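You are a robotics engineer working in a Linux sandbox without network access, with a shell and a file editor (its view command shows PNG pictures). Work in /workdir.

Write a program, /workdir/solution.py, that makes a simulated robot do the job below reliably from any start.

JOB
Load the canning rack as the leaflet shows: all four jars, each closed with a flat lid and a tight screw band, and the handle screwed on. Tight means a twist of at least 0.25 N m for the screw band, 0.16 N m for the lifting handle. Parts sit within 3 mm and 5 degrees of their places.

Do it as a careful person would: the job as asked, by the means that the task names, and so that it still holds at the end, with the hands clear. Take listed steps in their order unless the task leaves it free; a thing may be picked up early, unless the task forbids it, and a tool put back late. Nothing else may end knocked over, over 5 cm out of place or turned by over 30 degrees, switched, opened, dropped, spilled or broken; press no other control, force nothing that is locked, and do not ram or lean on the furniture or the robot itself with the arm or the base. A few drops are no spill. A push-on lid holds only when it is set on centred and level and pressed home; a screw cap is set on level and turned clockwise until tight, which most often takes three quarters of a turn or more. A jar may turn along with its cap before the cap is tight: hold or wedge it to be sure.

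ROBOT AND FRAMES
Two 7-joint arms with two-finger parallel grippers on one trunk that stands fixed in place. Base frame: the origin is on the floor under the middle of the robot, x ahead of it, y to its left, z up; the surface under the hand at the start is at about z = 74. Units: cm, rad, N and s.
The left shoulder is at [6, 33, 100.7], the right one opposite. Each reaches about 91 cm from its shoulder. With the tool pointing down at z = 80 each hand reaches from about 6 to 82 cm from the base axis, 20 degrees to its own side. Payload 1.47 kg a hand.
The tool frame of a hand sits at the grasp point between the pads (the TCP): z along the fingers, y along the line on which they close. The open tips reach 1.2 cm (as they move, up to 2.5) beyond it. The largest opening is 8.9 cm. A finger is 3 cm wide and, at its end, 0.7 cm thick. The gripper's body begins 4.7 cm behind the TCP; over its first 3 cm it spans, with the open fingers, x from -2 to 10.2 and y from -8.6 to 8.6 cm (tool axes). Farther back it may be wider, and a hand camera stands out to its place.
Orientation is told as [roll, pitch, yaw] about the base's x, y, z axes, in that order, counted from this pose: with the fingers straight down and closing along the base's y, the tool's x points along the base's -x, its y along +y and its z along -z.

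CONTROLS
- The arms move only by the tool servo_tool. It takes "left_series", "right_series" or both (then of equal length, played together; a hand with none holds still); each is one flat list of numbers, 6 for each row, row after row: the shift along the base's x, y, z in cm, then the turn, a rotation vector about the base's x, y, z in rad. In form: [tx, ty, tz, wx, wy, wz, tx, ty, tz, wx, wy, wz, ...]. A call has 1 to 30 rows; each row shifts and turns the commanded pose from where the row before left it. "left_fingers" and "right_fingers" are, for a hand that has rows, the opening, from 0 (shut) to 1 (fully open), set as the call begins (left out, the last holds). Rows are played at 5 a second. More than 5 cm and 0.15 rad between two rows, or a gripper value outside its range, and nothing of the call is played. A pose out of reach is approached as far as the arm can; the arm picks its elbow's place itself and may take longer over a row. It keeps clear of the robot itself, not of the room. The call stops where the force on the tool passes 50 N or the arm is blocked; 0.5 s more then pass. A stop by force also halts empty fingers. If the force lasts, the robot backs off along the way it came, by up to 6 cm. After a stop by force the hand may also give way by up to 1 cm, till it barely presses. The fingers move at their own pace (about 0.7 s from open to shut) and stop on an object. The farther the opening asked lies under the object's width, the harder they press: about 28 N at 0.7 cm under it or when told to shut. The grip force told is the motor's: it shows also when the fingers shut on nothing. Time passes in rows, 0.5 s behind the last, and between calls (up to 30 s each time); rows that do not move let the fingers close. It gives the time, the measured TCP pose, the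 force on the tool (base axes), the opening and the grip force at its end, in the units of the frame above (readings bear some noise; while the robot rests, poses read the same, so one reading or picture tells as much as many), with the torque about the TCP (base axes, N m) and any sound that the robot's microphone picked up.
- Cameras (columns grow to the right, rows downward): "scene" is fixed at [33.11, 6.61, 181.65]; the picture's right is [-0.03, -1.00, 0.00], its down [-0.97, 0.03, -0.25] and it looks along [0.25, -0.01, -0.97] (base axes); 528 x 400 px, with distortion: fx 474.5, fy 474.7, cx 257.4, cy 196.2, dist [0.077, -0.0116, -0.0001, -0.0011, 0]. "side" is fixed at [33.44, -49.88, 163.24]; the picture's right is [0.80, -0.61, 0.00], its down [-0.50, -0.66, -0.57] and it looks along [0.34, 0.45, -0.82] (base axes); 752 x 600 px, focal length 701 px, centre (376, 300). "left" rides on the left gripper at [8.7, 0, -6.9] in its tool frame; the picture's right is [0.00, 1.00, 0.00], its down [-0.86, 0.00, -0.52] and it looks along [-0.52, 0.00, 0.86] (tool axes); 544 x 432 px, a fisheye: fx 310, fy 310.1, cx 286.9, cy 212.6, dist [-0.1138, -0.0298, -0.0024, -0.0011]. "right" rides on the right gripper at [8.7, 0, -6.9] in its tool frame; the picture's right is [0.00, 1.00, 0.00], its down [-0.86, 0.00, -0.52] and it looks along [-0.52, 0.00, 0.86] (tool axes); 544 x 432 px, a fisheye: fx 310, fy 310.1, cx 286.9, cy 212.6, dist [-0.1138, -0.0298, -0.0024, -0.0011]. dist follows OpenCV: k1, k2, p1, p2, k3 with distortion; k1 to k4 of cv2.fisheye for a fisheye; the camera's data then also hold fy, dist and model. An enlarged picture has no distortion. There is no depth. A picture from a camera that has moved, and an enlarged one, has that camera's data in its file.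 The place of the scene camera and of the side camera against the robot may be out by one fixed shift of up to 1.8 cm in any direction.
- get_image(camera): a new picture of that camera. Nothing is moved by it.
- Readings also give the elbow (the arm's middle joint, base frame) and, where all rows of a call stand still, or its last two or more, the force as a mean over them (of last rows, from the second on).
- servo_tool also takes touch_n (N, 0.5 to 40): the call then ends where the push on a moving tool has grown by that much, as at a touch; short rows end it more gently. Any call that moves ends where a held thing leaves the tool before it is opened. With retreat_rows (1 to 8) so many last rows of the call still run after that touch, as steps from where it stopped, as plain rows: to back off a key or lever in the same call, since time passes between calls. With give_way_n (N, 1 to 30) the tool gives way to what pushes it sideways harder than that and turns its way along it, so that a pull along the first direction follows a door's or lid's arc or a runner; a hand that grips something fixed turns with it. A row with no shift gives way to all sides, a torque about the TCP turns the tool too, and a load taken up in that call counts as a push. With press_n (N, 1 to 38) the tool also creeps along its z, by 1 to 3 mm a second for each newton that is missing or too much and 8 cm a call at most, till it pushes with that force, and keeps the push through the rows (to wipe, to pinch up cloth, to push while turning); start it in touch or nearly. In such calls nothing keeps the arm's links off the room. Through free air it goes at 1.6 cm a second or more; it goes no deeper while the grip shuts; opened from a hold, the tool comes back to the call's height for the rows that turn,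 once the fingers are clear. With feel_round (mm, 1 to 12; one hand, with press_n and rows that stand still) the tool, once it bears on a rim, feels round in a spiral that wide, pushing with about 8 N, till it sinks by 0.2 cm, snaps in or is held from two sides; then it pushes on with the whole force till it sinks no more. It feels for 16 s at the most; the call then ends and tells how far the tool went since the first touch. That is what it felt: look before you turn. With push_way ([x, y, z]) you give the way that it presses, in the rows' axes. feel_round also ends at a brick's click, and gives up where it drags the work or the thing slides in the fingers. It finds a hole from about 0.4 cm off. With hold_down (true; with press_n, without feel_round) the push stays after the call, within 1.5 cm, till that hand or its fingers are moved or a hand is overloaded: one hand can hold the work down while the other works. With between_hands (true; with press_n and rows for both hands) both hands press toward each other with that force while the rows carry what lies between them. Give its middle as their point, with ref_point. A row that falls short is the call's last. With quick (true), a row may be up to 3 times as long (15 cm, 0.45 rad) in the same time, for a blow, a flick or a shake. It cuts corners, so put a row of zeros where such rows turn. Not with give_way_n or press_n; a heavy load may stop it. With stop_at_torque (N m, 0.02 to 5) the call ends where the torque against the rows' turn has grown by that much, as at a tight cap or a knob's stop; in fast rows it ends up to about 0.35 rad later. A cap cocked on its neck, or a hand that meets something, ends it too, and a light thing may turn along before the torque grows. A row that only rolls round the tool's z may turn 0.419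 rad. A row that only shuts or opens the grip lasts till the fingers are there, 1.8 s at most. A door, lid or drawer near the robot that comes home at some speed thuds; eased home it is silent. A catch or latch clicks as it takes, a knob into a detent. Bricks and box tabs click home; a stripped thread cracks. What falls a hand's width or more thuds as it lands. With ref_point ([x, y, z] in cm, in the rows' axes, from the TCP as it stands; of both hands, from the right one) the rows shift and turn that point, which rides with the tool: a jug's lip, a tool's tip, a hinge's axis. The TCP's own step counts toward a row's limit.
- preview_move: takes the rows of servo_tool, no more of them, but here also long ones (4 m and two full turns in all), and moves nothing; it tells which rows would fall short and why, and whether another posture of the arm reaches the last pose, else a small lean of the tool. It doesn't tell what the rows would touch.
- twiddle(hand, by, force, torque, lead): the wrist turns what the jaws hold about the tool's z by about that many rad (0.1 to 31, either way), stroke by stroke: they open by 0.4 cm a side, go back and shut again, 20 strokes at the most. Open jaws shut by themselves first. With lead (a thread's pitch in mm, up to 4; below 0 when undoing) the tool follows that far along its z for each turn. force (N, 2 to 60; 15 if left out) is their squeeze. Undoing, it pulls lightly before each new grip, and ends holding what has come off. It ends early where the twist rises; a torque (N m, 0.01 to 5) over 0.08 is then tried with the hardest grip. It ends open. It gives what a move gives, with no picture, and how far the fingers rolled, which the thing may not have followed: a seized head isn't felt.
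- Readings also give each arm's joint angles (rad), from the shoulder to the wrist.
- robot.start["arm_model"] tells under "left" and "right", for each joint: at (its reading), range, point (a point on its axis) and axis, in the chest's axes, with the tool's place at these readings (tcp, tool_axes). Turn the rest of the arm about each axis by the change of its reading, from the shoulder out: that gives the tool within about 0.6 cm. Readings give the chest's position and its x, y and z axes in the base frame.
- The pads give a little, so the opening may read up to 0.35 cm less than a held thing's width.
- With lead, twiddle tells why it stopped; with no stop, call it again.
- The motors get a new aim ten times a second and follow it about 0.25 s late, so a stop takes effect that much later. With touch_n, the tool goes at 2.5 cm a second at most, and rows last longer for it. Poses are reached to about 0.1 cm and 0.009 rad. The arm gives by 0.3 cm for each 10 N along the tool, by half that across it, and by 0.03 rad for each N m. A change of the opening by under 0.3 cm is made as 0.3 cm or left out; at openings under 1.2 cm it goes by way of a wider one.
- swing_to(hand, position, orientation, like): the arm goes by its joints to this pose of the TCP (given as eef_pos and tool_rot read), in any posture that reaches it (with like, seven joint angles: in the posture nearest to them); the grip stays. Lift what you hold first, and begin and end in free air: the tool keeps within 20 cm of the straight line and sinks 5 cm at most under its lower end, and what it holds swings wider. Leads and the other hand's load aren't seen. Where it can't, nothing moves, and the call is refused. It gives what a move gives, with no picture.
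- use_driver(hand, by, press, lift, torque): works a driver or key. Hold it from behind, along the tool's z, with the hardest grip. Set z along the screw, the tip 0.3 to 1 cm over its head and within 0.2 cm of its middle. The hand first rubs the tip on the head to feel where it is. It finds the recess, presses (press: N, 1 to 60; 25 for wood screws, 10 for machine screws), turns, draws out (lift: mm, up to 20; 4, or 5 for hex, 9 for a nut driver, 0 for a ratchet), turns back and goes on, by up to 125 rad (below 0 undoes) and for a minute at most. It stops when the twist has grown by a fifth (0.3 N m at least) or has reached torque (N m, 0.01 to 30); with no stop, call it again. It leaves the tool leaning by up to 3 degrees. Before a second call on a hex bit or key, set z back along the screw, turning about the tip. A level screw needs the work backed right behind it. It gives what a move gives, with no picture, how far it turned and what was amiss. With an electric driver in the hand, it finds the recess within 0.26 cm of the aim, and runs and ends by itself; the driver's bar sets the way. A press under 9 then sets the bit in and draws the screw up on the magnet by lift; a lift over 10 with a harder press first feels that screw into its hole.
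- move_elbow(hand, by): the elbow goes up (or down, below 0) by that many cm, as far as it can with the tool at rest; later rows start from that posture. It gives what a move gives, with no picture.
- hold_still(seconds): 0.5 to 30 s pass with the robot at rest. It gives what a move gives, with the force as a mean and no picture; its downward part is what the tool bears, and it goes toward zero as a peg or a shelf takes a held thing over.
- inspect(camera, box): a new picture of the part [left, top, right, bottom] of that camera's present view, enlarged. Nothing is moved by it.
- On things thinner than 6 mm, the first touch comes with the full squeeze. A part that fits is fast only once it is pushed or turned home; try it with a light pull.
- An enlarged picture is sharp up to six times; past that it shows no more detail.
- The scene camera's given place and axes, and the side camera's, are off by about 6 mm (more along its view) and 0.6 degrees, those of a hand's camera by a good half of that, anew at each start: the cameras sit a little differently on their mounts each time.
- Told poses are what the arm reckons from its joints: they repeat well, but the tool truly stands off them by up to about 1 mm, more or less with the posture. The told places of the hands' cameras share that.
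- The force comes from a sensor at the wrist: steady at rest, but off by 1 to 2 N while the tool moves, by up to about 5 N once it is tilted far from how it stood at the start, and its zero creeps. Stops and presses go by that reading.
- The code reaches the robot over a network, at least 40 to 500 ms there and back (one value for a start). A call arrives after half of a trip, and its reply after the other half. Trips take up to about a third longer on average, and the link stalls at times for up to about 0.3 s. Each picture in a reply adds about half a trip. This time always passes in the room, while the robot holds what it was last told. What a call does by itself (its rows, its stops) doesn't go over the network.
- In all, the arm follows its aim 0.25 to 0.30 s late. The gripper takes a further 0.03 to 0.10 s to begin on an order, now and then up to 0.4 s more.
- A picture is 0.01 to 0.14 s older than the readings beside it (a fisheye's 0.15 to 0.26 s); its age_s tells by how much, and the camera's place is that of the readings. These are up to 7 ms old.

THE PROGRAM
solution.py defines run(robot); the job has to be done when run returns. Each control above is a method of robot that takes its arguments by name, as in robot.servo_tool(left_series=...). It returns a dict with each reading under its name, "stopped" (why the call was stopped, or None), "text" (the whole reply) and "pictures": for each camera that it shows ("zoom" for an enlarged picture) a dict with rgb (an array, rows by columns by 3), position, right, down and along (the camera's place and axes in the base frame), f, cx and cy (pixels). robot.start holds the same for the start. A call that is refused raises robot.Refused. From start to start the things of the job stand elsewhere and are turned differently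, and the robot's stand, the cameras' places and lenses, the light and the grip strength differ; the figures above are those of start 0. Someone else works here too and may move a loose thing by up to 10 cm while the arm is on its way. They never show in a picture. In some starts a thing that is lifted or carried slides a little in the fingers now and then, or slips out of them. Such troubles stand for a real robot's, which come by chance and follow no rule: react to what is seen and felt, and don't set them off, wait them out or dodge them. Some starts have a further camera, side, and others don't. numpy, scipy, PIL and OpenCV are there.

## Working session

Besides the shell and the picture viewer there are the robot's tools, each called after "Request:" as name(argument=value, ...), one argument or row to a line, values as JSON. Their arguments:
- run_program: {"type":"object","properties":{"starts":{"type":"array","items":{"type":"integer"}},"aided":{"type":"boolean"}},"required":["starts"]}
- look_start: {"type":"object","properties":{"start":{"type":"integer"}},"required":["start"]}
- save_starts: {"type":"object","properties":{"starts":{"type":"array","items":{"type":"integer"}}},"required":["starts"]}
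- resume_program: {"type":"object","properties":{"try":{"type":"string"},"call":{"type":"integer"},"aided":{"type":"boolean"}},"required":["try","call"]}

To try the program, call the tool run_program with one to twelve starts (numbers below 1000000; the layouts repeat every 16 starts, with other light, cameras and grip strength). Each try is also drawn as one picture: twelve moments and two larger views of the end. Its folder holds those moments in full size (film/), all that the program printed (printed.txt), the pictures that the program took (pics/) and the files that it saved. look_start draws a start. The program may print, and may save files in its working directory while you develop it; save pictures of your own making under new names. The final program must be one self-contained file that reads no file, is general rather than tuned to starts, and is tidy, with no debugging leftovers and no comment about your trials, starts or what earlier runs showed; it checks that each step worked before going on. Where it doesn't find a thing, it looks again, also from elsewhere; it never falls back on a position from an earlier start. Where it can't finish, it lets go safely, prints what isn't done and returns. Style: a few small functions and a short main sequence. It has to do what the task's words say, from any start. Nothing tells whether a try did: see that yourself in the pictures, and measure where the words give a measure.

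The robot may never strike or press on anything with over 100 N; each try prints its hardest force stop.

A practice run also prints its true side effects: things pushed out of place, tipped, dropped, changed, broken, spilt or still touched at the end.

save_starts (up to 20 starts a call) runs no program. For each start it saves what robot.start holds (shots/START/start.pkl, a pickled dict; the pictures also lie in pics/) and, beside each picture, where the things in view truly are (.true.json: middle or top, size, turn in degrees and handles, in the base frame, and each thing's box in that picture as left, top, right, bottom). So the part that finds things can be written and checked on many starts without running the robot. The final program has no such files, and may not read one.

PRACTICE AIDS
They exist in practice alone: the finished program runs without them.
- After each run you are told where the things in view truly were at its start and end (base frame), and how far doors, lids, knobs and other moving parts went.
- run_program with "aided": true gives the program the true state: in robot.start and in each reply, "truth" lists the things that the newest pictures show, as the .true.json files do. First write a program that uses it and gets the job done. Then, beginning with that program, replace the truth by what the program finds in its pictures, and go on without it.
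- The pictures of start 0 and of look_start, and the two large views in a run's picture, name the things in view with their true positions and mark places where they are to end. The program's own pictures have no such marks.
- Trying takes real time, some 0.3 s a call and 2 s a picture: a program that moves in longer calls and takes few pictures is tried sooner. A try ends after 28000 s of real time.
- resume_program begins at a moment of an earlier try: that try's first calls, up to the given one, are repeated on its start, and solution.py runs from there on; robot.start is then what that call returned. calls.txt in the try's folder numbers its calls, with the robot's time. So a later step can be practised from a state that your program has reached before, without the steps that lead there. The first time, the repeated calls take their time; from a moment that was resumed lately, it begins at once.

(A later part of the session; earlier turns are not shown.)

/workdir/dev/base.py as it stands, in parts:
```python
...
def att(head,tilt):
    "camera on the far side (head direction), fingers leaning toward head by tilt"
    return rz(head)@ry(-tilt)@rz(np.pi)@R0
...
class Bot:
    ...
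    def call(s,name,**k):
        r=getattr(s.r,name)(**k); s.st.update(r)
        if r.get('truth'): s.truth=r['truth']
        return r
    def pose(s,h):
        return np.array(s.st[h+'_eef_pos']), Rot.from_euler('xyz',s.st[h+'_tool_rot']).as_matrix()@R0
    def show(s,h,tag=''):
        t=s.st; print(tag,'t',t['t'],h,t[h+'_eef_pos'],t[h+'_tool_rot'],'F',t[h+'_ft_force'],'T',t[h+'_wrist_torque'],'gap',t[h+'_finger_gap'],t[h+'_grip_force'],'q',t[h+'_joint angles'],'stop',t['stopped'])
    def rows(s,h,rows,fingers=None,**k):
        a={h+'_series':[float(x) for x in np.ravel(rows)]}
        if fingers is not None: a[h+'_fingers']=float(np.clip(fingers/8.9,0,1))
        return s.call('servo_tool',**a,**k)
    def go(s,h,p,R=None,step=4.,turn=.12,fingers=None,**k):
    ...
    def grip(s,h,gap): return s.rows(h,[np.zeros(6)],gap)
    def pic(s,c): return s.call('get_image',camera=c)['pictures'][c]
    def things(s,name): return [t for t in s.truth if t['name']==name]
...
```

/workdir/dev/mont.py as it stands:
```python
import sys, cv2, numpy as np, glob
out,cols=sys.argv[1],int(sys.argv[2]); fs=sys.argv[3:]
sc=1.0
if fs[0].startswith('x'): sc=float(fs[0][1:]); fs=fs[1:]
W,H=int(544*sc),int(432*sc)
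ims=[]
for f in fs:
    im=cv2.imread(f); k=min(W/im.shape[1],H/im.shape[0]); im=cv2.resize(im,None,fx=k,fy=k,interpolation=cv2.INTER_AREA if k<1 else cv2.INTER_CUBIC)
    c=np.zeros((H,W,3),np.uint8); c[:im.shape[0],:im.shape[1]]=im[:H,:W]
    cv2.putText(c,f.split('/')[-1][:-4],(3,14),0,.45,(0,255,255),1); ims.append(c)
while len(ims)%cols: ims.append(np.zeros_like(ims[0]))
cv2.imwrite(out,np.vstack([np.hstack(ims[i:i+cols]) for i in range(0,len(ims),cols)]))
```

Request:
run_program(
  starts=[0],
  aided=true,
)

```text
start 0: the program ran to its end; ended at 61 s after 51 calls; force stops 0; side effects: none; picture: runs/004_start0/film.png
truly, at the start (base frame, cm): canning rack middle [69.5, 8.1, 75.4], turned 105.0 degrees; canning jar middle [70.3, 33.3, 77.3], turned -16.0 degrees; flat lid middle [52.0, 17.0, 76.2], turned -90.0 degrees; canning jar middle [66.4, 25.3, 77.3], turned -177.0 degrees; flat lid middle [52.0, 9.0, 76.2], turned -90.0 degrees; canning jar middle [79.8, 46.5, 77.3], turned 151.0 degrees; flat lid middle [52.0, 1.0, 76.2], turned -90.0 degrees; canning jar middle [86.8, 34.0, 77.3], turned 166.0 degrees; flat lid middle [52.0, -7.0, 76.2], turned -90.0 degrees; screw band middle [61.1, -14.5, 74.7], turned -176.0 degrees; screw band middle [80.7, -21.1, 74.7], turned -177.0 degrees; screw band middle [42.1, -3.6, 74.7], turned 98.0 degrees; screw band middle [51.7, -17.6, 74.7], turned 9.0 degrees; lifting handle middle [63.0, -36.6, 75.7], turned 157.0 degrees; lid stand middle [52.0, 5.0, 75.0], turned -90.0 degrees
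truly, at the end (base frame, cm): canning rack middle [69.5, 8.1, 75.4], turned 105.0 degrees; canning jar middle [70.3, 33.3, 77.3], turned -16.0 degrees; flat lid middle [52.0, 17.0, 76.2], turned -90.0 degrees; canning jar middle [66.4, 25.3, 77.3], turned -177.0 degrees; flat lid middle [52.0, 9.0, 76.2], turned -90.0 degrees; canning jar middle [79.8, 46.5, 77.3], turned 151.0 degrees; flat lid middle [52.0, 1.0, 76.2], turned -90.0 degrees; canning jar middle [86.8, 34.0, 77.3], turned 166.0 degrees; flat lid middle [52.0, -7.0, 76.2], turned -90.0 degrees; screw band middle [61.1, -14.5, 74.7], turned -176.0 degrees; screw band middle [80.7, -21.1, 74.7], turned -177.0 degrees; screw band middle [42.1, -3.6, 74.7], turned 98.0 degrees; screw band middle [51.7, -17.6, 74.7], turned 9.0 degrees; lifting handle middle [63.0, -36.6, 75.7], turned 157.0 degrees; canning salt box middle [100.0, -55.0, 82.5], turned -96.0 degrees; lid stand middle [52.0, 5.0, 75.0], turned -90.0 degrees
 t 7.1 left [65.89, 9.63, 86.12] [0.005, 0.551, 2.744] F [0.0, 0.0, -0.1] T [-0.04, -0.05, -0.03] gap 8.88 0.0 q [0.417, 0.445, -0.033, 2.014, 0.173, 0.134, -0.173] stop None
 t 12.0 left [71.98, 7.01, 86.33] [0.0, 0.005, 2.74] F [-0.1, -0.2, -0.2] T [0.03, -0.02, 0.0] gap 8.88 0.0 q [0.412, 1.059, -0.096, 0.723, 0.087, 1.36, -0.054] stop None
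 t 16.0 left [69.23, 9.01, 86.66] [0.002, 0.298, 1.843] F [0.4, -0.1, -0.1] T [0.0, 0.06, -0.03] gap 8.88 0.1 q [0.148, 0.698, 0.199, 1.414, 0.161, 0.887, -1.1] stop None
 t 21.6 left [66.69, 6.14, 86.16] [-0.002, 0.501, -2.545] F [0.0, 0.0, -0.1] T [-0.01, -0.06, -0.01] gap 8.88 0.1 q [1.079, 0.757, -0.705, 1.59, 0.003, 0.717, 1.171] stop None
 t 25.9 left [62.39, 11.1, 84.1] [0.002, 0.898, 2.747] F [-0.3, -0.3, -0.2] T [-0.04, -0.11, -0.01] gap 8.88 0.0 q [0.881, 0.621, -0.688, 2.283, -0.517, -0.667, 0.663] stop None
    {'name': 'leaflet', 'centre': [96.5, -2.3, 87.3], 'yaw': -88.0, 'tilt': 0, 'foot_top_z': [74.0, 100.5]}
[{'name': 'leaflet', 'centre': [96.5, -2.3, 87.3], 'size': [42.0, 19.3, 26.5], 'yaw': -88.0, 'tilt': 0, 'foot_top_z': [74.0, 100.5]}]
 t 29.3 left [62.96, 25.35, 87.74] [-0.007, 0.506, 3.136] F [-0.1, -0.1, -0.2] T [0.0, -0.07, -0.02] gap 8.88 0.0 q [-0.171, 0.246, 0.276, 2.222, -0.557, 0.208, 0.595] stop None
 t 33.3 left [70.46, 25.34, 87.38] [0.003, -0.251, -3.14] F [0.1, 0.0, -0.1] T [0.01, 0.02, 0.01] gap 8.88 0.1 q [0.044, 1.199, 0.297, 0.417, -0.23, 1.791, 0.169] stop None
 t 38.9 left [49.99, 17.0, 84.36] [-0.002, 0.298, -3.14] F [-0.2, 0.1, -0.2] T [-0.03, -0.06, -0.02] gap 8.88 0.0 q [-0.229, 0.068, 0.579, 2.464, -0.398, 0.365, 0.7] stop None
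 t 42.5 left [57.58, 17.01, 84.76] [-0.003, -0.398, -3.138] F [-0.1, -0.1, 0.2] T [0.02, -0.01, 0.02] gap 8.88 0.1 q [-0.129, 0.752, 0.553, 1.395, -0.23, 1.468, 0.44] stop None
 t 52.3 right [59.21, -14.53, 83.4] [-0.002, 0.3, 3.14] F [0.2, -0.7, 0.0] T [0.07, 0.04, 0.02] gap 8.88 0.1 q [0.419, 0.335, -0.072, 2.122, -0.195, 0.41, 0.525] stop None
 t 55.9 right [59.66, -36.73, 87.44] [0.0, 0.496, 3.135] F [0.7, -1.0, -0.2] T [0.12, 0.09, 0.07] gap 8.88 0.1 q [-0.079, 0.14, 0.021, 2.382, 0.166, 0.126, -0.209] stop None
 t 60.1 right [71.5, -40.37, 85.21] [-0.028, -0.238, 2.822] F [0.1, 0.2, 0.0] T [-0.04, 0.03, 0.01] gap 8.88 0.1 q [-0.126, 1.208, -0.058, 0.452, 0.12, 1.712, 0.173] stop None
```

```bash
cd /workdir; d=$(ls -d runs/* | tail -1); ls $d $d/pics; python3 dev/mont.py v/a.png 3 $(ls $d/pics/*zoom.png)
```

```text
runs/004_start0:
calls.txt
film
film.png
pics
printed.txt
solution.py
views.pkl

runs/004_start0/pics:
000_left.json
000_left.png
000_right.json
000_right.png
000_scene.json
000_scene.png
000_side.json
000_side.png
005_left.json
005_left.png
006_zoom.json
006_zoom.png
010_left.json
010_left.png
011_zoom.json
011_zoom.png
014_left.json
014_left.png
015_zoom.json
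015_zoom.png
019_left.json
019_left.png
020_zoom.json
020_zoom.png
024_left.json
024_left.png
025_zoom.json
025_zoom.png
028_left.json
028_left.png
029_zoom.json
029_zoom.png
033_left.json
033_left.png
034_zoom.json
034_zoom.png
038_left.json
038_left.png
039_zoom.json
039_zoom.png
042_left.json
042_left.png
043_zoom.json
043_zoom.png
050_right.json
050_right.png
051_zoom.json
051_zoom.png
054_right.json
054_right.png
055_zoom.json
055_zoom.png
059_right.json
059_right.png
060_zoom.json
060_zoom.png
```

View /workdir/v/a.png

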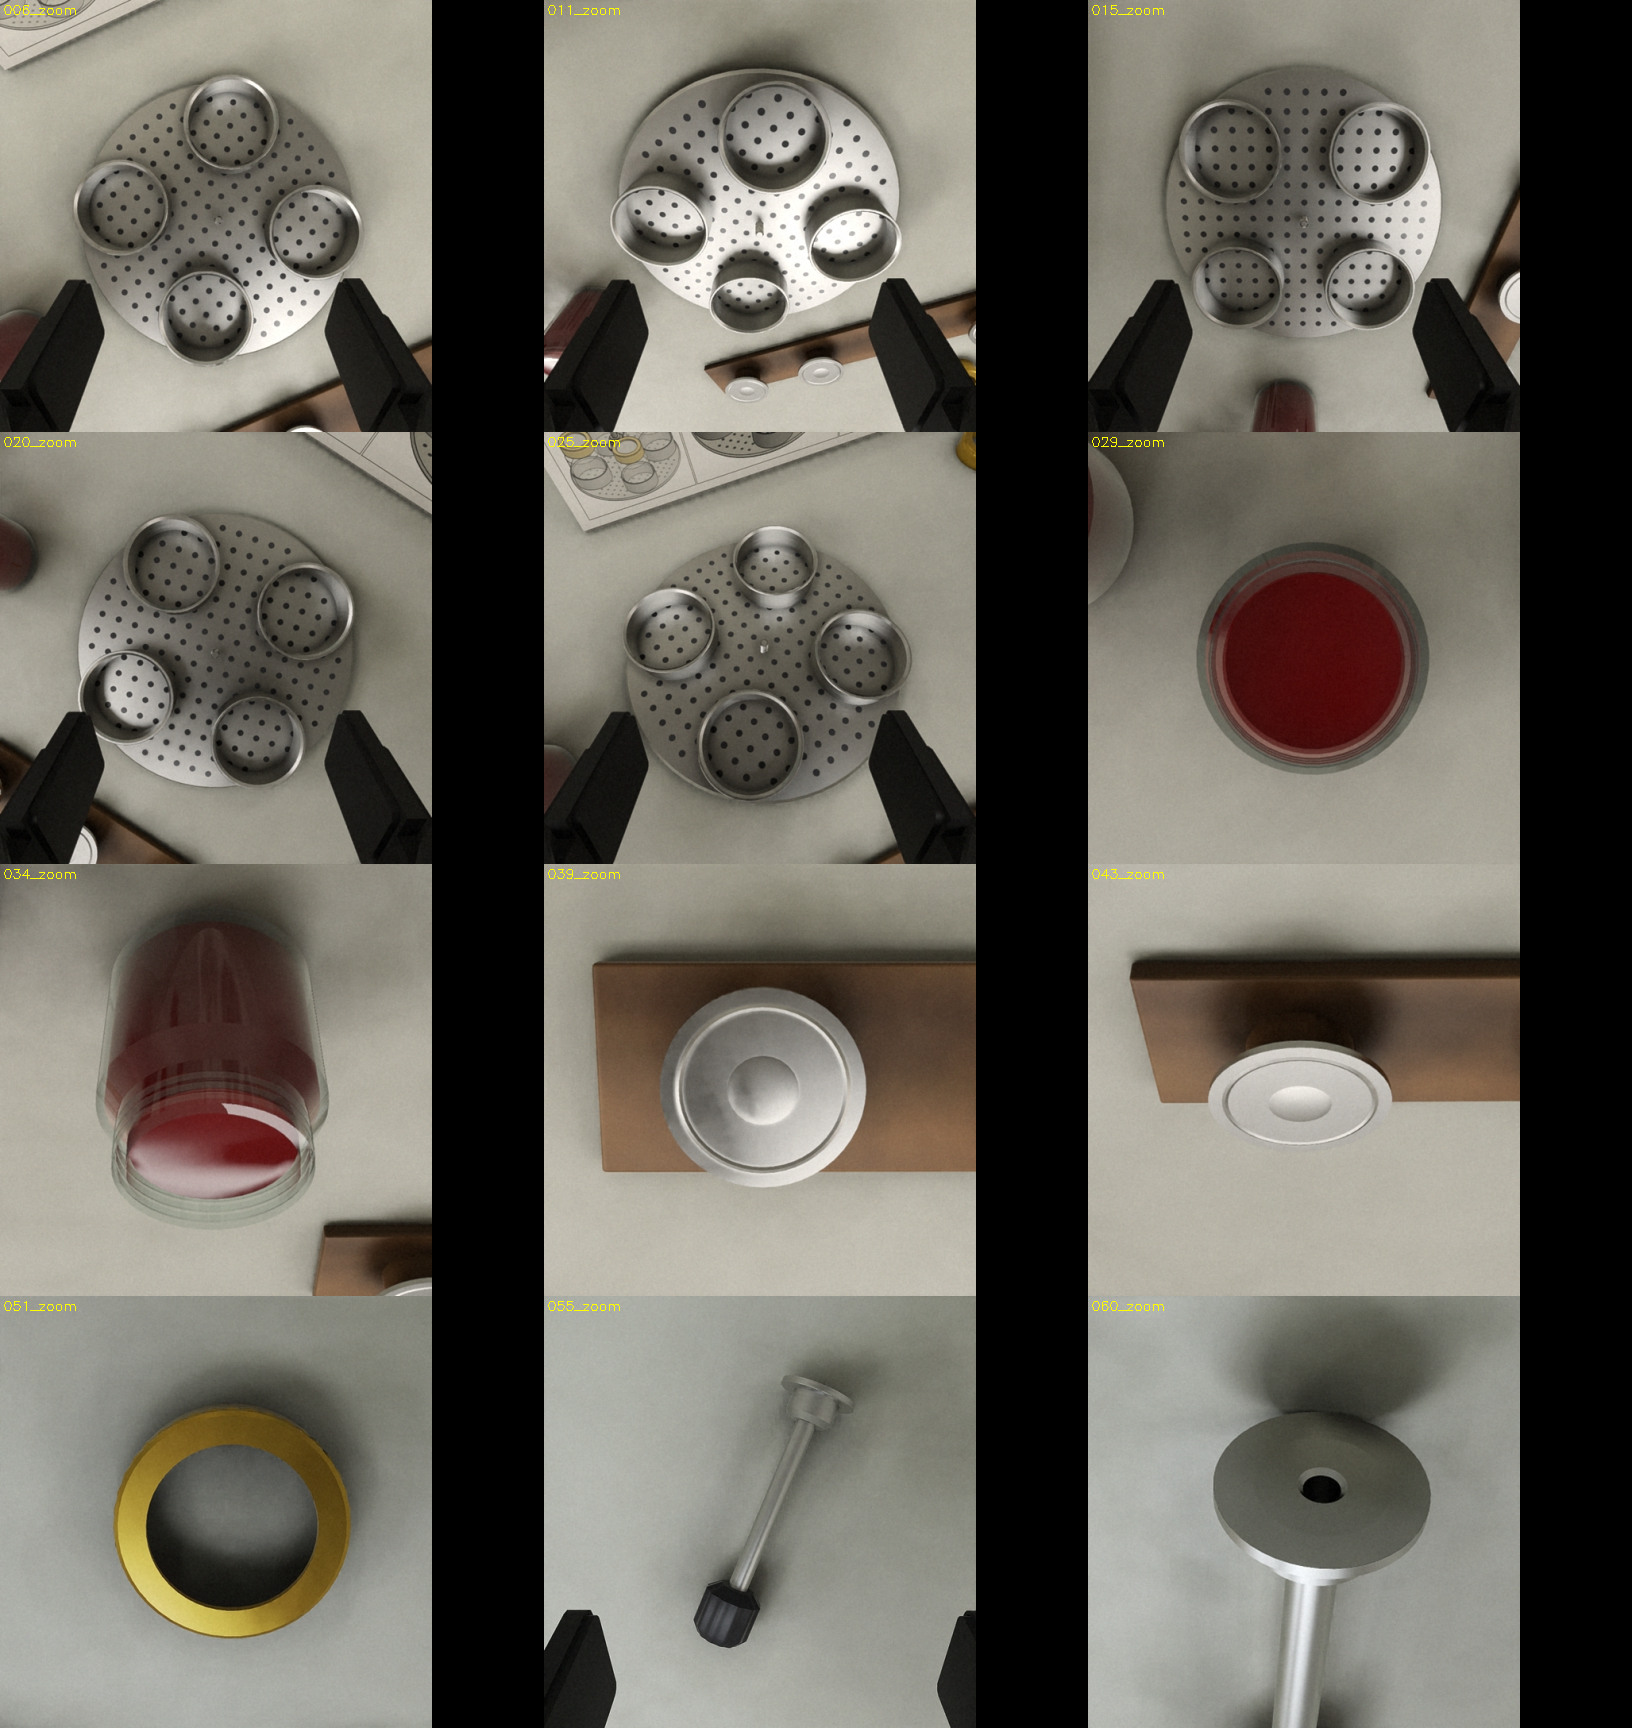

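```bash
cd /workdir; cat > dev/cam.py <<'E'
import numpy as np, cv2
def axes(p): return np.array([p['right'],p['down'],p['along']],float)
def proj(p,X):
    Q=(np.asarray(X,float)-p['position'])@axes(p).T
    x,y,z=Q[...,0],Q[...,1],Q[...,2]
    m=p.get('model')
    if m=='fisheye':
        r=np.hypot(x,y)+1e-12; t=np.arctan2(r,z); k=p['dist']; t2=t*t
        s=t*(1+t2*(k[0]+t2*(k[1]+t2*(k[2]+t2*k[3]))))/r; u,v=x*s,y*s
    else:
        u,v=x/z,y/z
        if m:
            k=p['dist']; r2=u*u+v*v; s=1+r2*(k[0]+r2*(k[1]+r2*k[4]))
            u,v=u*s+2*k[2]*u*v+k[3]*(r2+2*u*u), v*s+k[2]*(r2+2*v*v)+2*k[3]*u*v
    return np.stack([p['f']*u+p['cx'],p.get('fy',p['f'])*v+p['cy']],-1)
def ortho(p,c,half,res,yaw=0):
    g=np.arange(-half,half+1e-9,res); a,b=np.meshgrid(g,-g)
    X=np.stack([c[0]+a*np.cos(yaw)-b*np.sin(yaw),c[1]+a*np.sin(yaw)+b*np.cos(yaw),np.full_like(a,c[2])],-1)
    uv=proj(p,X).astype(np.float32)
    return cv2.remap(p['rgb'],uv[...,0],uv[...,1],cv2.INTER_CUBIC)
E
cat > /tmp/c.py <<'E'
import sys; sys.path.insert(0,'dev')
from cam import *; import pickle
L=pickle.load(open('runs/004_start0/views.pkl','rb'))
ims=[ortho(v['pic'],[69.5,8.1,74.4],11,.04,np.radians(105)) for v in L[:6]]
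cv2.imwrite('v/a.png',np.vstack([np.hstack(ims[0::2]),np.hstack(ims[1::2])])[...,::-1])
for v in L[:4]: print({k:x for k,x in v['pic'].items() if k!='rgb'})
E
python3 /tmp/c.py
```

```text
{'position': array([69.44,  8.22, 96.53]), 'right': array([-0.3897, -0.921 ,  0.0037]), 'down': array([-0.921 ,  0.3897, -0.0063]), 'along': array([ 0.0044, -0.0058, -1.    ]), 'f': 310.0, 'cx': 286.9, 'cy': 212.6, 'fy': 310.1, 'dist': array([-0.1138, -0.0298, -0.0024, -0.0011]), 'model': 'fisheye', 'age_s': 0.246}
{'position': array([69.44,  8.23, 96.53]), 'right': array([-0.3896, -0.921 ,  0.0037]), 'down': array([-0.921 ,  0.3896, -0.0064]), 'along': array([ 0.0045, -0.0058, -1.    ]), 'f': 366.7, 'cx': 271.6, 'cy': 273.1, 'age_s': 0.247}
{'position': array([80.01,  3.66, 93.27]), 'right': array([-3.902e-01, -9.208e-01,  5.000e-04]), 'down': array([-0.7894,  0.3348,  0.5146]), 'along': array([-0.474 ,  0.2004, -0.8574]), 'f': 310.0, 'cx': 286.9, 'cy': 212.6, 'fy': 310.1, 'dist': array([-0.1138, -0.0298, -0.0024, -0.0011]), 'model': 'fisheye', 'age_s': 0.254}
{'position': array([80.01,  3.66, 93.28]), 'right': array([-3.902e-01, -9.208e-01,  5.000e-04]), 'down': array([-0.7894,  0.3348,  0.5146]), 'along': array([-0.474 ,  0.2004, -0.8575]), 'f': 366.7, 'cx': 271.6, 'cy': 273.1, 'age_s': 0.251}
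```

View /workdir/v/a.png

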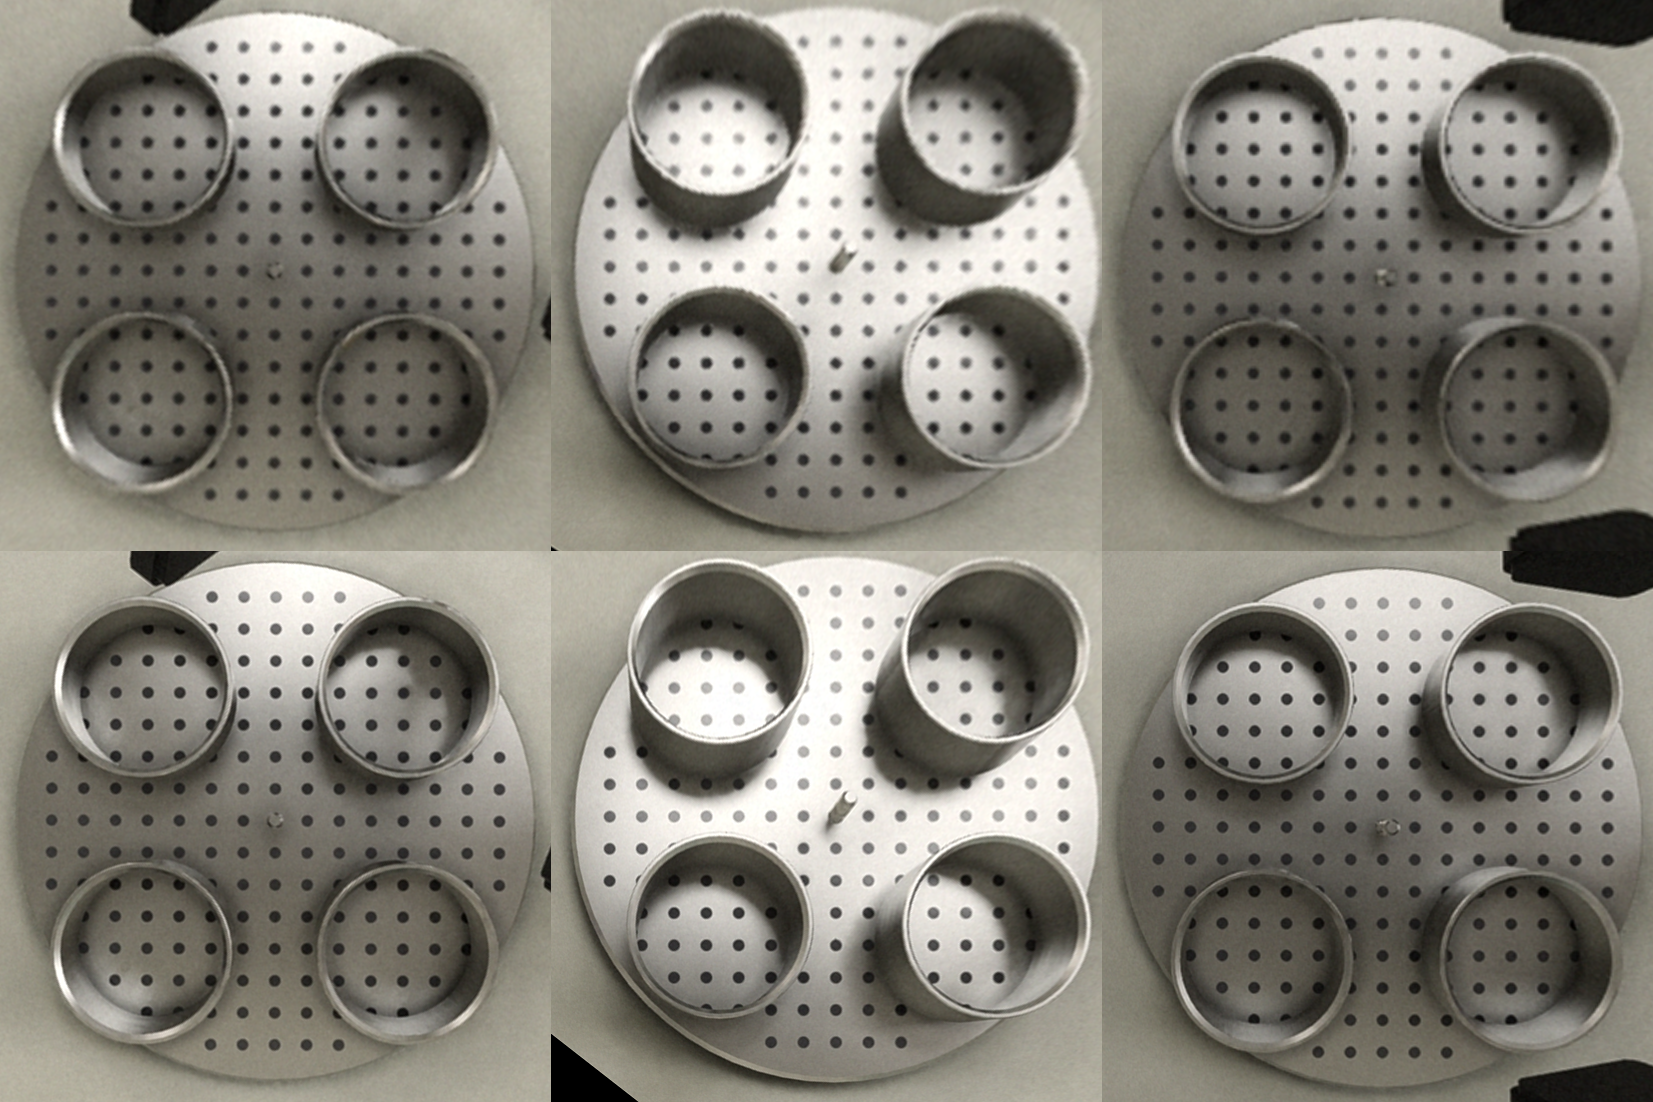

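```bash
cd /workdir; cat > /tmp/d.py <<'E'
import sys; sys.path.insert(0,'dev')
from cam import *; import pickle
from scipy.spatial.transform import Rotation as Rot
from scipy.optimize import least_squares
from scipy.ndimage import maximum_filter
np.set_printoptions(precision=4,suppress=True,linewidth=200)
L=pickle.load(open('runs/004_start0/views.pkl','rb'))
C=np.array([69.5,8.1,74.4]); yaw=np.radians(105); res=.04
def rz(a): return Rot.from_rotvec([0,0,a]).as_matrix()
obs=[]
for v in L[:10]:
    p=v['pic']; o=ortho(p,C,11,res,yaw); g=np.log(o.mean(2).astype(np.float32)+10)
    k=np.zeros((25,25),np.float32); yy,xx=np.mgrid[-12:13,-12:13]; k[:]=-cv2.GaussianBlur((np.hypot(xx,yy)<5.7).astype(np.float32),(0,0),1.2)
    s=cv2.matchTemplate(g,k,cv2.TM_CCOEFF_NORMED); s=np.pad(s,12)
    ys,xs=np.nonzero((s==maximum_filter(s,15))&(s>.88))
    P=[]
    for y,x in zip(ys,xs):
        dx=.5*(s[y,x-1]-s[y,x+1])/(s[y,x-1]-2*s[y,x]+s[y,x+1]); dy=.5*(s[y-1,x]-s[y+1,x])/(s[y-1,x]-2*s[y,x]+s[y+1,x])
        P.append([(x+dx)*res-11,11-(y+dy)*res,0])
    P=np.array(P); ij=np.round(P[:,:2]/1.28)
    obs.append((p,ij,proj(p,C+P@rz(yaw).T))); print(len(P),p['rgb'].shape)
def corr(p,e):
    A=axes(p); q=dict(p); q['position']=p['position']+e[:3]@A; B=Rot.from_rotvec(e[3:6]).as_matrix().T@A
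    q['right'],q['down'],q['along']=B; return q
def f(x,obs):
    return np.concatenate([(proj(corr(p,x[:6]),x[6:9]+np.c_[ij*x[10],0*ij[:,0]]@rz(x[9]).T)-uv).ravel() for p,ij,uv in obs])
for ob in (obs[0::2],obs[1::2]):
    r=least_squares(f,np.r_[np.zeros(6),C,yaw,1.28],loss='soft_l1',f_scale=.3,args=(ob,)); print(r.x,np.degrees(r.x[9]),np.sqrt(np.mean(r.fun**2)))
    for o in ob:
        e=f(r.x,[o]).reshape(-1,2); print('  ',e.mean(0),e.std(0))
pickle.dump(r.x,open('/tmp/cal0.pkl','wb'))
# per view pnp
for o in obs:
    g=lambda e: f(np.r_[e,r.x[6:]],[o]); rr=least_squares(g,r.x[:6],loss='soft_l1',f_scale=.3); print(rr.x,np.median(np.abs(rr.fun)))
E
python3 /tmp/d.py
```

```text
115 (432, 544, 3)
122 (544, 544, 3)
87 (432, 544, 3)
86 (544, 544, 3)
119 (432, 544, 3)
119 (544, 544, 3)
125 (432, 544, 3)
125 (544, 544, 3)
108 (432, 544, 3)
115 (544, 544, 3)
[ 0.1977 -0.1697  8.2504 -0.0029 -0.008   0.0414 69.4966  8.0268 74.6382  1.789   0.7866] 102.50098910502116 0.9505905177062617
   [-1.6762  0.8333] [0.312  0.2498]
   [ 0.8945 -0.1266] [0.241  0.1433]
   [ 0.2271 -0.147 ] [0.1483 0.1288]
   [0.2764 0.0918] [0.1603 0.1593]
   [-1.9618 -0.3718] [0.5163 0.3385]
[ 0.1881 -0.1726  9.0732 -0.0019 -0.0099  0.0488 69.4996  8.0352 74.6159  1.7811  0.7402] 102.05045191034773 1.1049884676943436
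   [-1.7112  1.1051] [0.3293 0.2901]
   [ 1.1423 -0.1064] [0.4082 0.1683]
   [ 0.235  -0.1887] [0.1484 0.1244]
   [0.3718 0.0881] [0.2434 0.2146]
   [-2.2437 -0.3871] [0.7272 0.43  ]
[-0.0456 -0.0847  9.1079  0.0004  0.0033  0.048 ] 0.04611920174626505
[-0.0533 -0.1162  9.107   0.      0.0034  0.0482] 0.03567307449353052
[ 0.3281 -0.1361  9.0696 -0.0009 -0.0163  0.0475] 0.06505873576530519
[ 0.325  -0.1477  9.0737 -0.     -0.0175  0.0476] 0.04015910267162326
[ 0.1838 -0.1065  9.0717  0.0018 -0.0072  0.0483] 0.05954527891906025
[ 0.175  -0.1203  9.064   0.0025 -0.0084  0.0484] 0.039551577329064
[ 0.0544 -0.1695  9.0672 -0.0033  0.0027  0.0498] 0.05129463373522469
[ 0.0327 -0.1917  9.072  -0.0033  0.0027  0.05  ] 0.04210312768765334
[-0.2215 -0.1422  9.0794  0.0006  0.0162  0.0454] 0.05592274617212922
[-0.2278 -0.1437  9.0744  0.0021  0.0153  0.0451] 0.03417374977809118
```

```bash
cd /workdir; cat > dev/e3.py <<'E'
def run(robot):
    b=Bot(robot); h='left'; L=[]
    def snap(h,tag,box=None):
        p=b.pic(h) if box is None else b.call('inspect',camera=h,box=box)['pictures']['zoom']
        L.append(dict(tag=tag,hand=h,pic=p,pose=b.pose(h),truth=b.truth,q=b.st[h+'_joint angles'],gap=b.st[h+'_finger_gap']))
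    b.call('swing_to',hand=h,position=[55,15,98],orientation=[0,0,3.0])
    C=np.array([69.5,8.1,74.4])
    def look(h,C,head,tilt,dist,roll=0):
        R=att(head,tilt)@rz(roll)
        cam=np.array([8.7,0,-6.9]); al=np.array([-.52,0,.86])
        b.go(h,C-R@(cam+al*dist),R); b.grip(h,None); b.show(h)
    for head,tilt,dist,off in [(-.4,.55,17,(0,0)),(-.4,.55,22,(0,0)),(-.4,.55,30,(0,0)),(-.4,.55,22,(-7,0)),(-.4,.55,22,(0,7)),(-.4,.55,22,(0,-7)),(-.4,.2,22,(-3,0)),(-1.5,.3,22,(0,0)),(.8,.3,22,(-3,0))]:
        look(h,C+np.r_[off,0],head,tilt,dist); snap(h,'rack')
    pickle.dump(L,open('views.pkl','wb'))
    b.go(h,[48,35,92],att(0,0))
    for tilt in (0,.2,.4,.6,.8):
        for g in ((8.9,7,5.4,4.5,3,1.2,0) if tilt==0 else (5.4,)):
            b.go(h,[48,35,77.3],att(0,tilt),fingers=g); b.grip(h,g)
            r=b.rows(h,[[0,0,-.1,0,0,0]]*30,touch_n=2); b.show(h,f'tilt {tilt} gap {g}')
            b.go(h,[48,35,77.5])
    print(r['text'])
E
cat dev/base.py dev/e3.py > solution.py
```

```text
(no output)
```

Request:
run_program(
  starts=[0],
  aided=true,
)

```text
start 0: the program ran to its end; ended at 110 s after 73 calls; force stops 0; side effects: none; picture: runs/005_start0/film.png
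truly, at the start (base frame, cm): canning rack middle [69.5, 8.1, 75.4], turned 105.0 degrees; canning jar middle [70.3, 33.3, 77.3], turned -16.0 degrees; flat lid middle [52.0, 17.0, 76.2], turned -90.0 degrees; canning jar middle [66.4, 25.3, 77.3], turned -177.0 degrees; flat lid middle [52.0, 9.0, 76.2], turned -90.0 degrees; canning jar middle [79.8, 46.5, 77.3], turned 151.0 degrees; flat lid middle [52.0, 1.0, 76.2], turned -90.0 degrees; canning jar middle [86.8, 34.0, 77.3], turned 166.0 degrees; flat lid middle [52.0, -7.0, 76.2], turned -90.0 degrees; screw band middle [61.1, -14.5, 74.7], turned -176.0 degrees; screw band middle [80.7, -21.1, 74.7], turned -177.0 degrees; screw band middle [42.1, -3.6, 74.7], turned 98.0 degrees; screw band middle [51.7, -17.6, 74.7], turned 9.0 degrees; lifting handle middle [63.0, -36.6, 75.7], turned 157.0 degrees; lid stand middle [52.0, 5.0, 75.0], turned -90.0 degrees
truly, at the end (base frame, cm): canning rack middle [69.5, 8.1, 75.4], turned 105.0 degrees; canning jar middle [70.3, 33.3, 77.3], turned -16.0 degrees; flat lid middle [52.0, 17.0, 76.2], turned -90.0 degrees; canning jar middle [66.4, 25.3, 77.3], turned -177.0 degrees; flat lid middle [52.0, 9.0, 76.2], turned -90.0 degrees; canning jar middle [79.8, 46.5, 77.3], turned 151.0 degrees; flat lid middle [52.0, 1.0, 76.2], turned -90.0 degrees; canning jar middle [86.8, 34.0, 77.3], turned 166.0 degrees; flat lid middle [52.0, -7.0, 76.2], turned -90.0 degrees; screw band middle [61.1, -14.5, 74.7], turned -176.0 degrees; screw band middle [80.7, -21.1, 74.7], turned -177.0 degrees; screw band middle [42.1, -3.6, 74.7], turned 98.0 degrees; screw band middle [51.7, -17.6, 74.7], turned 9.0 degrees; lifting handle middle [63.0, -36.6, 75.7], turned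 157.0 degrees; lid stand middle [52.0, 5.0, 75.0], turned -90.0 degrees
.501, -0.276] stop stopped in row 11 (left hand): the force on the tool changed by as much as was asked; the commanded pose now lies on the row's line, as far along as the tool got
tilt 0.2 gap 5.4 t 91.7 left [48.0, 34.99, 76.49] [0.002, 0.197, 3.14] F [-0.3, -0.1, 0.6] T [0.0, -0.04, -0.01] gap 5.45 0.0 q [0.471, 0.213, -0.445, 2.581, 0.464, 0.19, -0.405] stop stopped in row 10 (left hand): the force on the tool changed by as much as was asked; the commanded pose now lies on the row's line, as far along as the tool got
tilt 0.4 gap 5.4 t 97.3 left [47.93, 34.98, 76.68] [0.003, 0.403, -3.138] F [0.0, -0.1, 0.0] T [-0.03, -0.04, -0.01] gap 5.45 0.0 q [-0.546, 0.29, 0.717, 2.597, 1.218, -0.246, -1.143] stop stopped in row 7 (left hand): the force on the tool changed by as much as was asked; the commanded pose now lies on the row's line, as far along as the tool got
tilt 0.6 gap 5.4 t 103.6 left [48.04, 34.97, 76.75] [0.002, 0.597, -3.14] F [-0.2, 0.0, 0.0] T [-0.03, -0.08, -0.02] gap 5.45 0.0 q [-0.759, 0.419, 0.784, 2.805, 0.398, -0.62, -0.511] stop stopped in row 8 (left hand): the force on the tool changed by as much as was asked; the commanded pose now lies on the row's line, as far along as the tool got
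tilt 0.8 gap 5.4 t 109.3 left [48.11, 34.98, 76.7] [0.0, 0.803, 3.14] F [-0.2, 0.1, 0.6] T [-0.07, -0.07, -0.05] gap 5.45 0.0 q [-0.766, 0.67, 0.709, 2.836, 0.19, -1.044, -0.517] stop stopped in row 9 (left hand): the force on the tool changed by as much as was asked; the commanded pose now lies on the row's line, as far along as the tool got
t: 109.3
left_eef_pos: [48.11, 34.98, 76.7]
left_tool_rot: [0.0, 0.803, 3.14]
left_ft_force: [-0.2, 0.1, 0.6]
left_wrist_torque: [-0.07, -0.07, -0.05]
left_finger_gap: 5.45
left_grip_force: 0.0
left_joint angles: [-0.766, 0.67, 0.709, 2.836, 0.19, -1.044, -0.517]
left_elbow: [23.69, 45.31, 121.21]
right_eef_pos: [36.98, -12.86, 108.38]
right_tool_rot: [0.002, -0.002, 0.002]
right_ft_force: [0.2, -0.1, -0.1]
right_wrist_torque: [0.0, 0.04, -0.01]
right_finger_gap: 8.88
right_grip_force: 0.1
right_joint angles: [1.054, -0.403, -0.38, 2.07, -0.147, 1.449, -2.423]
right_elbow: [4.19, -40.09, 129.59]
left joints allow a turn about the tool's z of: [4.887, -5.061]
chest position: [0.01, 0.0, 100.69]
chest axes: [[1.0, 0.0, 0.0], [0.0, 1.0, 0.0], [0.0, 0.0, 1.0]]
stopped in row 9 (left hand): the force on the tool changed by as much as was asked; the commanded pose now lies on the row's line, as far along as the tool got
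```

```bash
cd /workdir; d=$(ls -d runs/* | tail -1); grep tilt $d/printed.txt | cut -c1-330; sed -i "s#runs/004_start0#$d#; s/for v in L\[:10\]/for v in L/; s/(obs\[0::2\],obs\[1::2\])/(obs,)/" /tmp/d.py; python3 /tmp/d.py
```

```text
tilt 0 gap 8.9 t 47.5 left [48.12, 34.94, 75.27] [0.004, 0.0, -3.142] F [0.3, -0.2, 0.6] T [0.07, -0.03, -0.02] gap 8.88 0.2 q [0.527, 0.319, -0.536, 2.416, 0.365, 0.476, -0.312] stop stopped in row 22 (left hand): the force on the tool changed by as much as was asked; the commanded pose now lies on the row's line, as far along 
tilt 0 gap 7 t 54.9 left [48.07, 35.05, 75.9] [0.002, 0.0, -3.14] F [-0.1, -0.1, 0.4] T [0.04, 0.0, 0.0] gap 7.0 0.3 q [0.532, 0.298, -0.55, 2.419, 0.339, 0.49, -0.297] stop stopped in row 17 (left hand): the force on the tool changed by as much as was asked; the commanded pose now lies on the row's line, as far along as the too
tilt 0 gap 5.4 t 61.1 left [47.94, 34.96, 76.24] [-0.003, 0.0, -3.142] F [-0.9, 0.5, 1.6] T [-0.06, -0.01, -0.02] gap 5.4 0.1 q [0.545, 0.284, -0.559, 2.426, 0.311, 0.494, -0.271] stop stopped in row 13 (left hand): the force on the tool changed by as much as was asked; the commanded pose now lies on the row's line, as far along
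tilt 0 gap 4.5 t 67.7 left [48.0, 34.99, 76.38] [0.003, 0.0, -3.14] F [0.2, -0.2, 0.5] T [0.01, 0.01, 0.0] gap 4.47 0.2 q [0.536, 0.279, -0.555, 2.424, 0.316, 0.499, -0.279] stop stopped in row 12 (left hand): the force on the tool changed by as much as was asked; the commanded pose now lies on the row's line, as far along as th
tilt 0 gap 3 t 73.7 left [47.98, 34.96, 76.5] [-0.005, 0.0, -3.14] F [-0.2, -0.3, 0.2] T [0.03, -0.03, 0.0] gap 3.0 0.0 q [0.543, 0.276, -0.559, 2.426, 0.297, 0.497, -0.258] stop stopped in row 10 (left hand): the force on the tool changed by as much as was asked; the commanded pose now lies on the row's line, as far along as th
tilt 0 gap 1.2 t 79.3 left [48.12, 35.03, 76.52] [0.004, 0.0, -3.14] F [-0.2, 0.3, 1.2] T [0.0, 0.02, -0.01] gap 1.2 0.3 q [0.531, 0.278, -0.552, 2.419, 0.309, 0.504, -0.274] stop stopped in row 10 (left hand): the force on the tool changed by as much as was asked; the commanded pose now lies on the row's line, as far along as t
tilt 0 gap 0 t 85.8 left [48.07, 35.04, 76.45] [0.004, 0.0, -3.14] F [-0.1, 0.0, 0.1] T [0.0, -0.02, 0.0] gap 0.0 22.4 q [0.527, 0.278, -0.546, 2.423, 0.309, 0.501, -0.276] stop stopped in row 11 (left hand): the force on the tool changed by as much as was asked; the commanded pose now lies on the row's line, as far along as the
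tilt 0.2 gap 5.4 t 91.7 left [48.0, 34.99, 76.49] [0.002, 0.197, 3.14] F [-0.3, -0.1, 0.6] T [0.0, -0.04, -0.01] gap 5.45 0.0 q [0.471, 0.213, -0.445, 2.581, 0.464, 0.19, -0.405] stop stopped in row 10 (left hand): the force on the tool changed by as much as was asked; the commanded pose now lies on the row's line, as far along 
tilt 0.4 gap 5.4 t 97.3 left [47.93, 34.98, 76.68] [0.003, 0.403, -3.138] F [0.0, -0.1, 0.0] T [-0.03, -0.04, -0.01] gap 5.45 0.0 q [-0.546, 0.29, 0.717, 2.597, 1.218, -0.246, -1.143] stop stopped in row 7 (left hand): the force on the tool changed by as much as was asked; the commanded pose now lies on the row's line, as far al
tilt 0.6 gap 5.4 t 103.6 left [48.04, 34.97, 76.75] [0.002, 0.597, -3.14] F [-0.2, 0.0, 0.0] T [-0.03, -0.08, -0.02] gap 5.45 0.0 q [-0.759, 0.419, 0.784, 2.805, 0.398, -0.62, -0.511] stop stopped in row 8 (left hand): the force on the tool changed by as much as was asked; the commanded pose now lies on the row's line, as far al
tilt 0.8 gap 5.4 t 109.3 left [48.11, 34.98, 76.7] [0.0, 0.803, 3.14] F [-0.2, 0.1, 0.6] T [-0.07, -0.07, -0.05] gap 5.45 0.0 q [-0.766, 0.67, 0.709, 2.836, 0.19, -1.044, -0.517] stop stopped in row 9 (left hand): the force on the tool changed by as much as was asked; the commanded pose now lies on the row's line, as far along a
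112 (432, 544, 3)
122 (432, 544, 3)
127 (432, 544, 3)
116 (432, 544, 3)
115 (432, 544, 3)
103 (432, 544, 3)
110 (432, 544, 3)
121 (432, 544, 3)
123 (432, 544, 3)
[-0.1076 -0.1689  0.1409 -0.0018  0.0069  0.0075 69.4702  7.9853 74.9564  1.8224  1.2389] 104.4178356036953 0.6612481068780374
   [-0.6114  0.016 ] [0.1398 0.1569]
   [-0.2105 -0.162 ] [0.1351 0.1218]
   [0.0224 0.0386] [0.0936 0.1003]
   [-0.7263 -0.0258] [0.0893 0.0878]
   [-0.3105  0.1072] [0.2313 0.1518]
   [-0.0981  0.0657] [0.1499 0.1289]
   [1.2364 0.0734] [0.2317 0.2522]
   [ 1.3306 -0.4541] [0.2724 0.1726]
   [1.5842 0.2673] [0.273  0.2092]
[-0.0626 -0.1341  0.1477  0.0001  0.0023  0.0065] 0.048108958907278065
[-0.0337 -0.1353  0.1269  0.0002  0.0029  0.0068] 0.048159087160470904
[ 0.0193 -0.1184  0.1403 -0.0003  0.0028  0.0077] 0.05554512352765073
[-0.082  -0.1459  0.147  -0.0007  0.0035  0.0068] 0.04541840289687116
[-0.006  -0.1216  0.1855  0.0001  0.002   0.0072] 0.049252638027127205
[-0.0399 -0.1259  0.1373  0.      0.0036  0.0069] 0.0549623094005085
[ 0.0114 -0.1369  0.1197 -0.0009  0.0054  0.009 ] 0.06972119494662365
[ 0.1031 -0.0984  0.12    0.0028  0.0018  0.0084] 0.05748081771048419
[ 0.0675 -0.21    0.1354 -0.0045  0.0042  0.0093] 0.05208761793196004
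```

```bash
cd /workdir; cat >> dev/base.py <<'E'
def ext(g): return float(np.interp(g,[0,3,4.5,5.4,7,8.9],[2.45,2.46,2.33,2.2,1.85,1.2]))
def drop(g,t): return ext(g)*np.cos(t)+1.5*abs(np.sin(t))
def near(b,name,p):
    return min(b.things(name),key=lambda t:np.hypot(t['centre'][0]-p[0],t['centre'][1]-p[1]))
def say(b,name,p,h='left'):
    b.pic(h); t=near(b,name,p); print('   ',name,t['centre'],t['yaw'],t['tilt'],t['foot_top_z']); return t
E
cat > dev/e4.py <<'E'
def run(robot):
    b=Bot(robot); h='left'
    b.call('swing_to',hand=h,position=[55,15,98],orientation=[0,0,3.0])
    C=np.array([69.5,8.05,0]); a=np.radians(104.6+45); K=C+6.6*np.array([np.cos(a),np.sin(a),0])
    Z=lambda p,z:np.array([p[0],p[1],z])
    R=att(-.6,0)
    J=[66.4,25.3]
    b.go(h,Z(J,88),R); b.go(h,Z(J,79.5),R); b.grip(h,0); b.show(h,'jar held')
    b.go(h,Z(J,89),R); b.grip(h,None); b.show(h,'lifted'); say(b,'canning jar',J)
    b.go(h,Z(K,89),R); b.go(h,Z(K,83),R); say(b,'canning jar',K)
    b.go(h,Z(K,79),R,step=.2,touch_n=4); b.show(h,'set'); say(b,'canning jar',K)
    b.grip(h,7.5); b.go(h,Z(K,89),R); t=say(b,'canning jar',K); top=t['foot_top_z'][1]; K=np.array(t['centre'])
    R=att(0,0); Lp=[52,17]
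    b.go(h,Z(Lp,89),R,fingers=6); b.go(h,Z(Lp,75.9+2.33),R); b.grip(h,0); b.show(h,'lid held');say(b,'flat lid',Lp)
    b.go(h,Z(Lp,89),R); say(b,'flat lid',Lp); b.call('inspect',camera=h,box=[187,200,387,400])
    b.go(h,Z(K,89),R); b.go(h,Z(K,top+3.3),R); say(b,'flat lid',K)
    b.go(h,Z(K,top+1.3),R,step=.1,touch_n=2); b.show(h,'set'); say(b,'flat lid',K)
    b.grip(h,6); b.go(h,Z(K,89),R); say(b,'flat lid',K); say(b,'canning jar',K)
    B=[42.1,-3.6]; R=att(-.5,0)
    b.go(h,Z(B,89),R,fingers=7); b.go(h,Z(B,74.3+2.2),R); b.grip(h,0); b.show(h,'band held');say(b,'screw band',B)
    b.go(h,Z(B,89),R); say(b,'screw band',B); b.call('inspect',camera=h,box=[187,200,387,400])
    R=att(1.0,0)
    b.go(h,Z(K,89),R); b.go(h,Z(K,top+3.3),R); say(b,'screw band',K)
    b.go(h,Z(K,top+0),R,step=.12,touch_n=3); b.show(h,'set'); say(b,'screw band',K); say(b,'flat lid',K)
    for i in range(12):
        r=b.rows(h,[[0,0,0,0,0,-.1]]*3,press_n=8); b.show(h,f'turn{i}'); say(b,'screw band',K); t=near(b,'canning jar',K); print('      jar',t['centre'],t['yaw'],'rack',near(b,'canning rack',K)['yaw'])
E
cat dev/base.py dev/e4.py > solution.py
```

```text
(no output)
```

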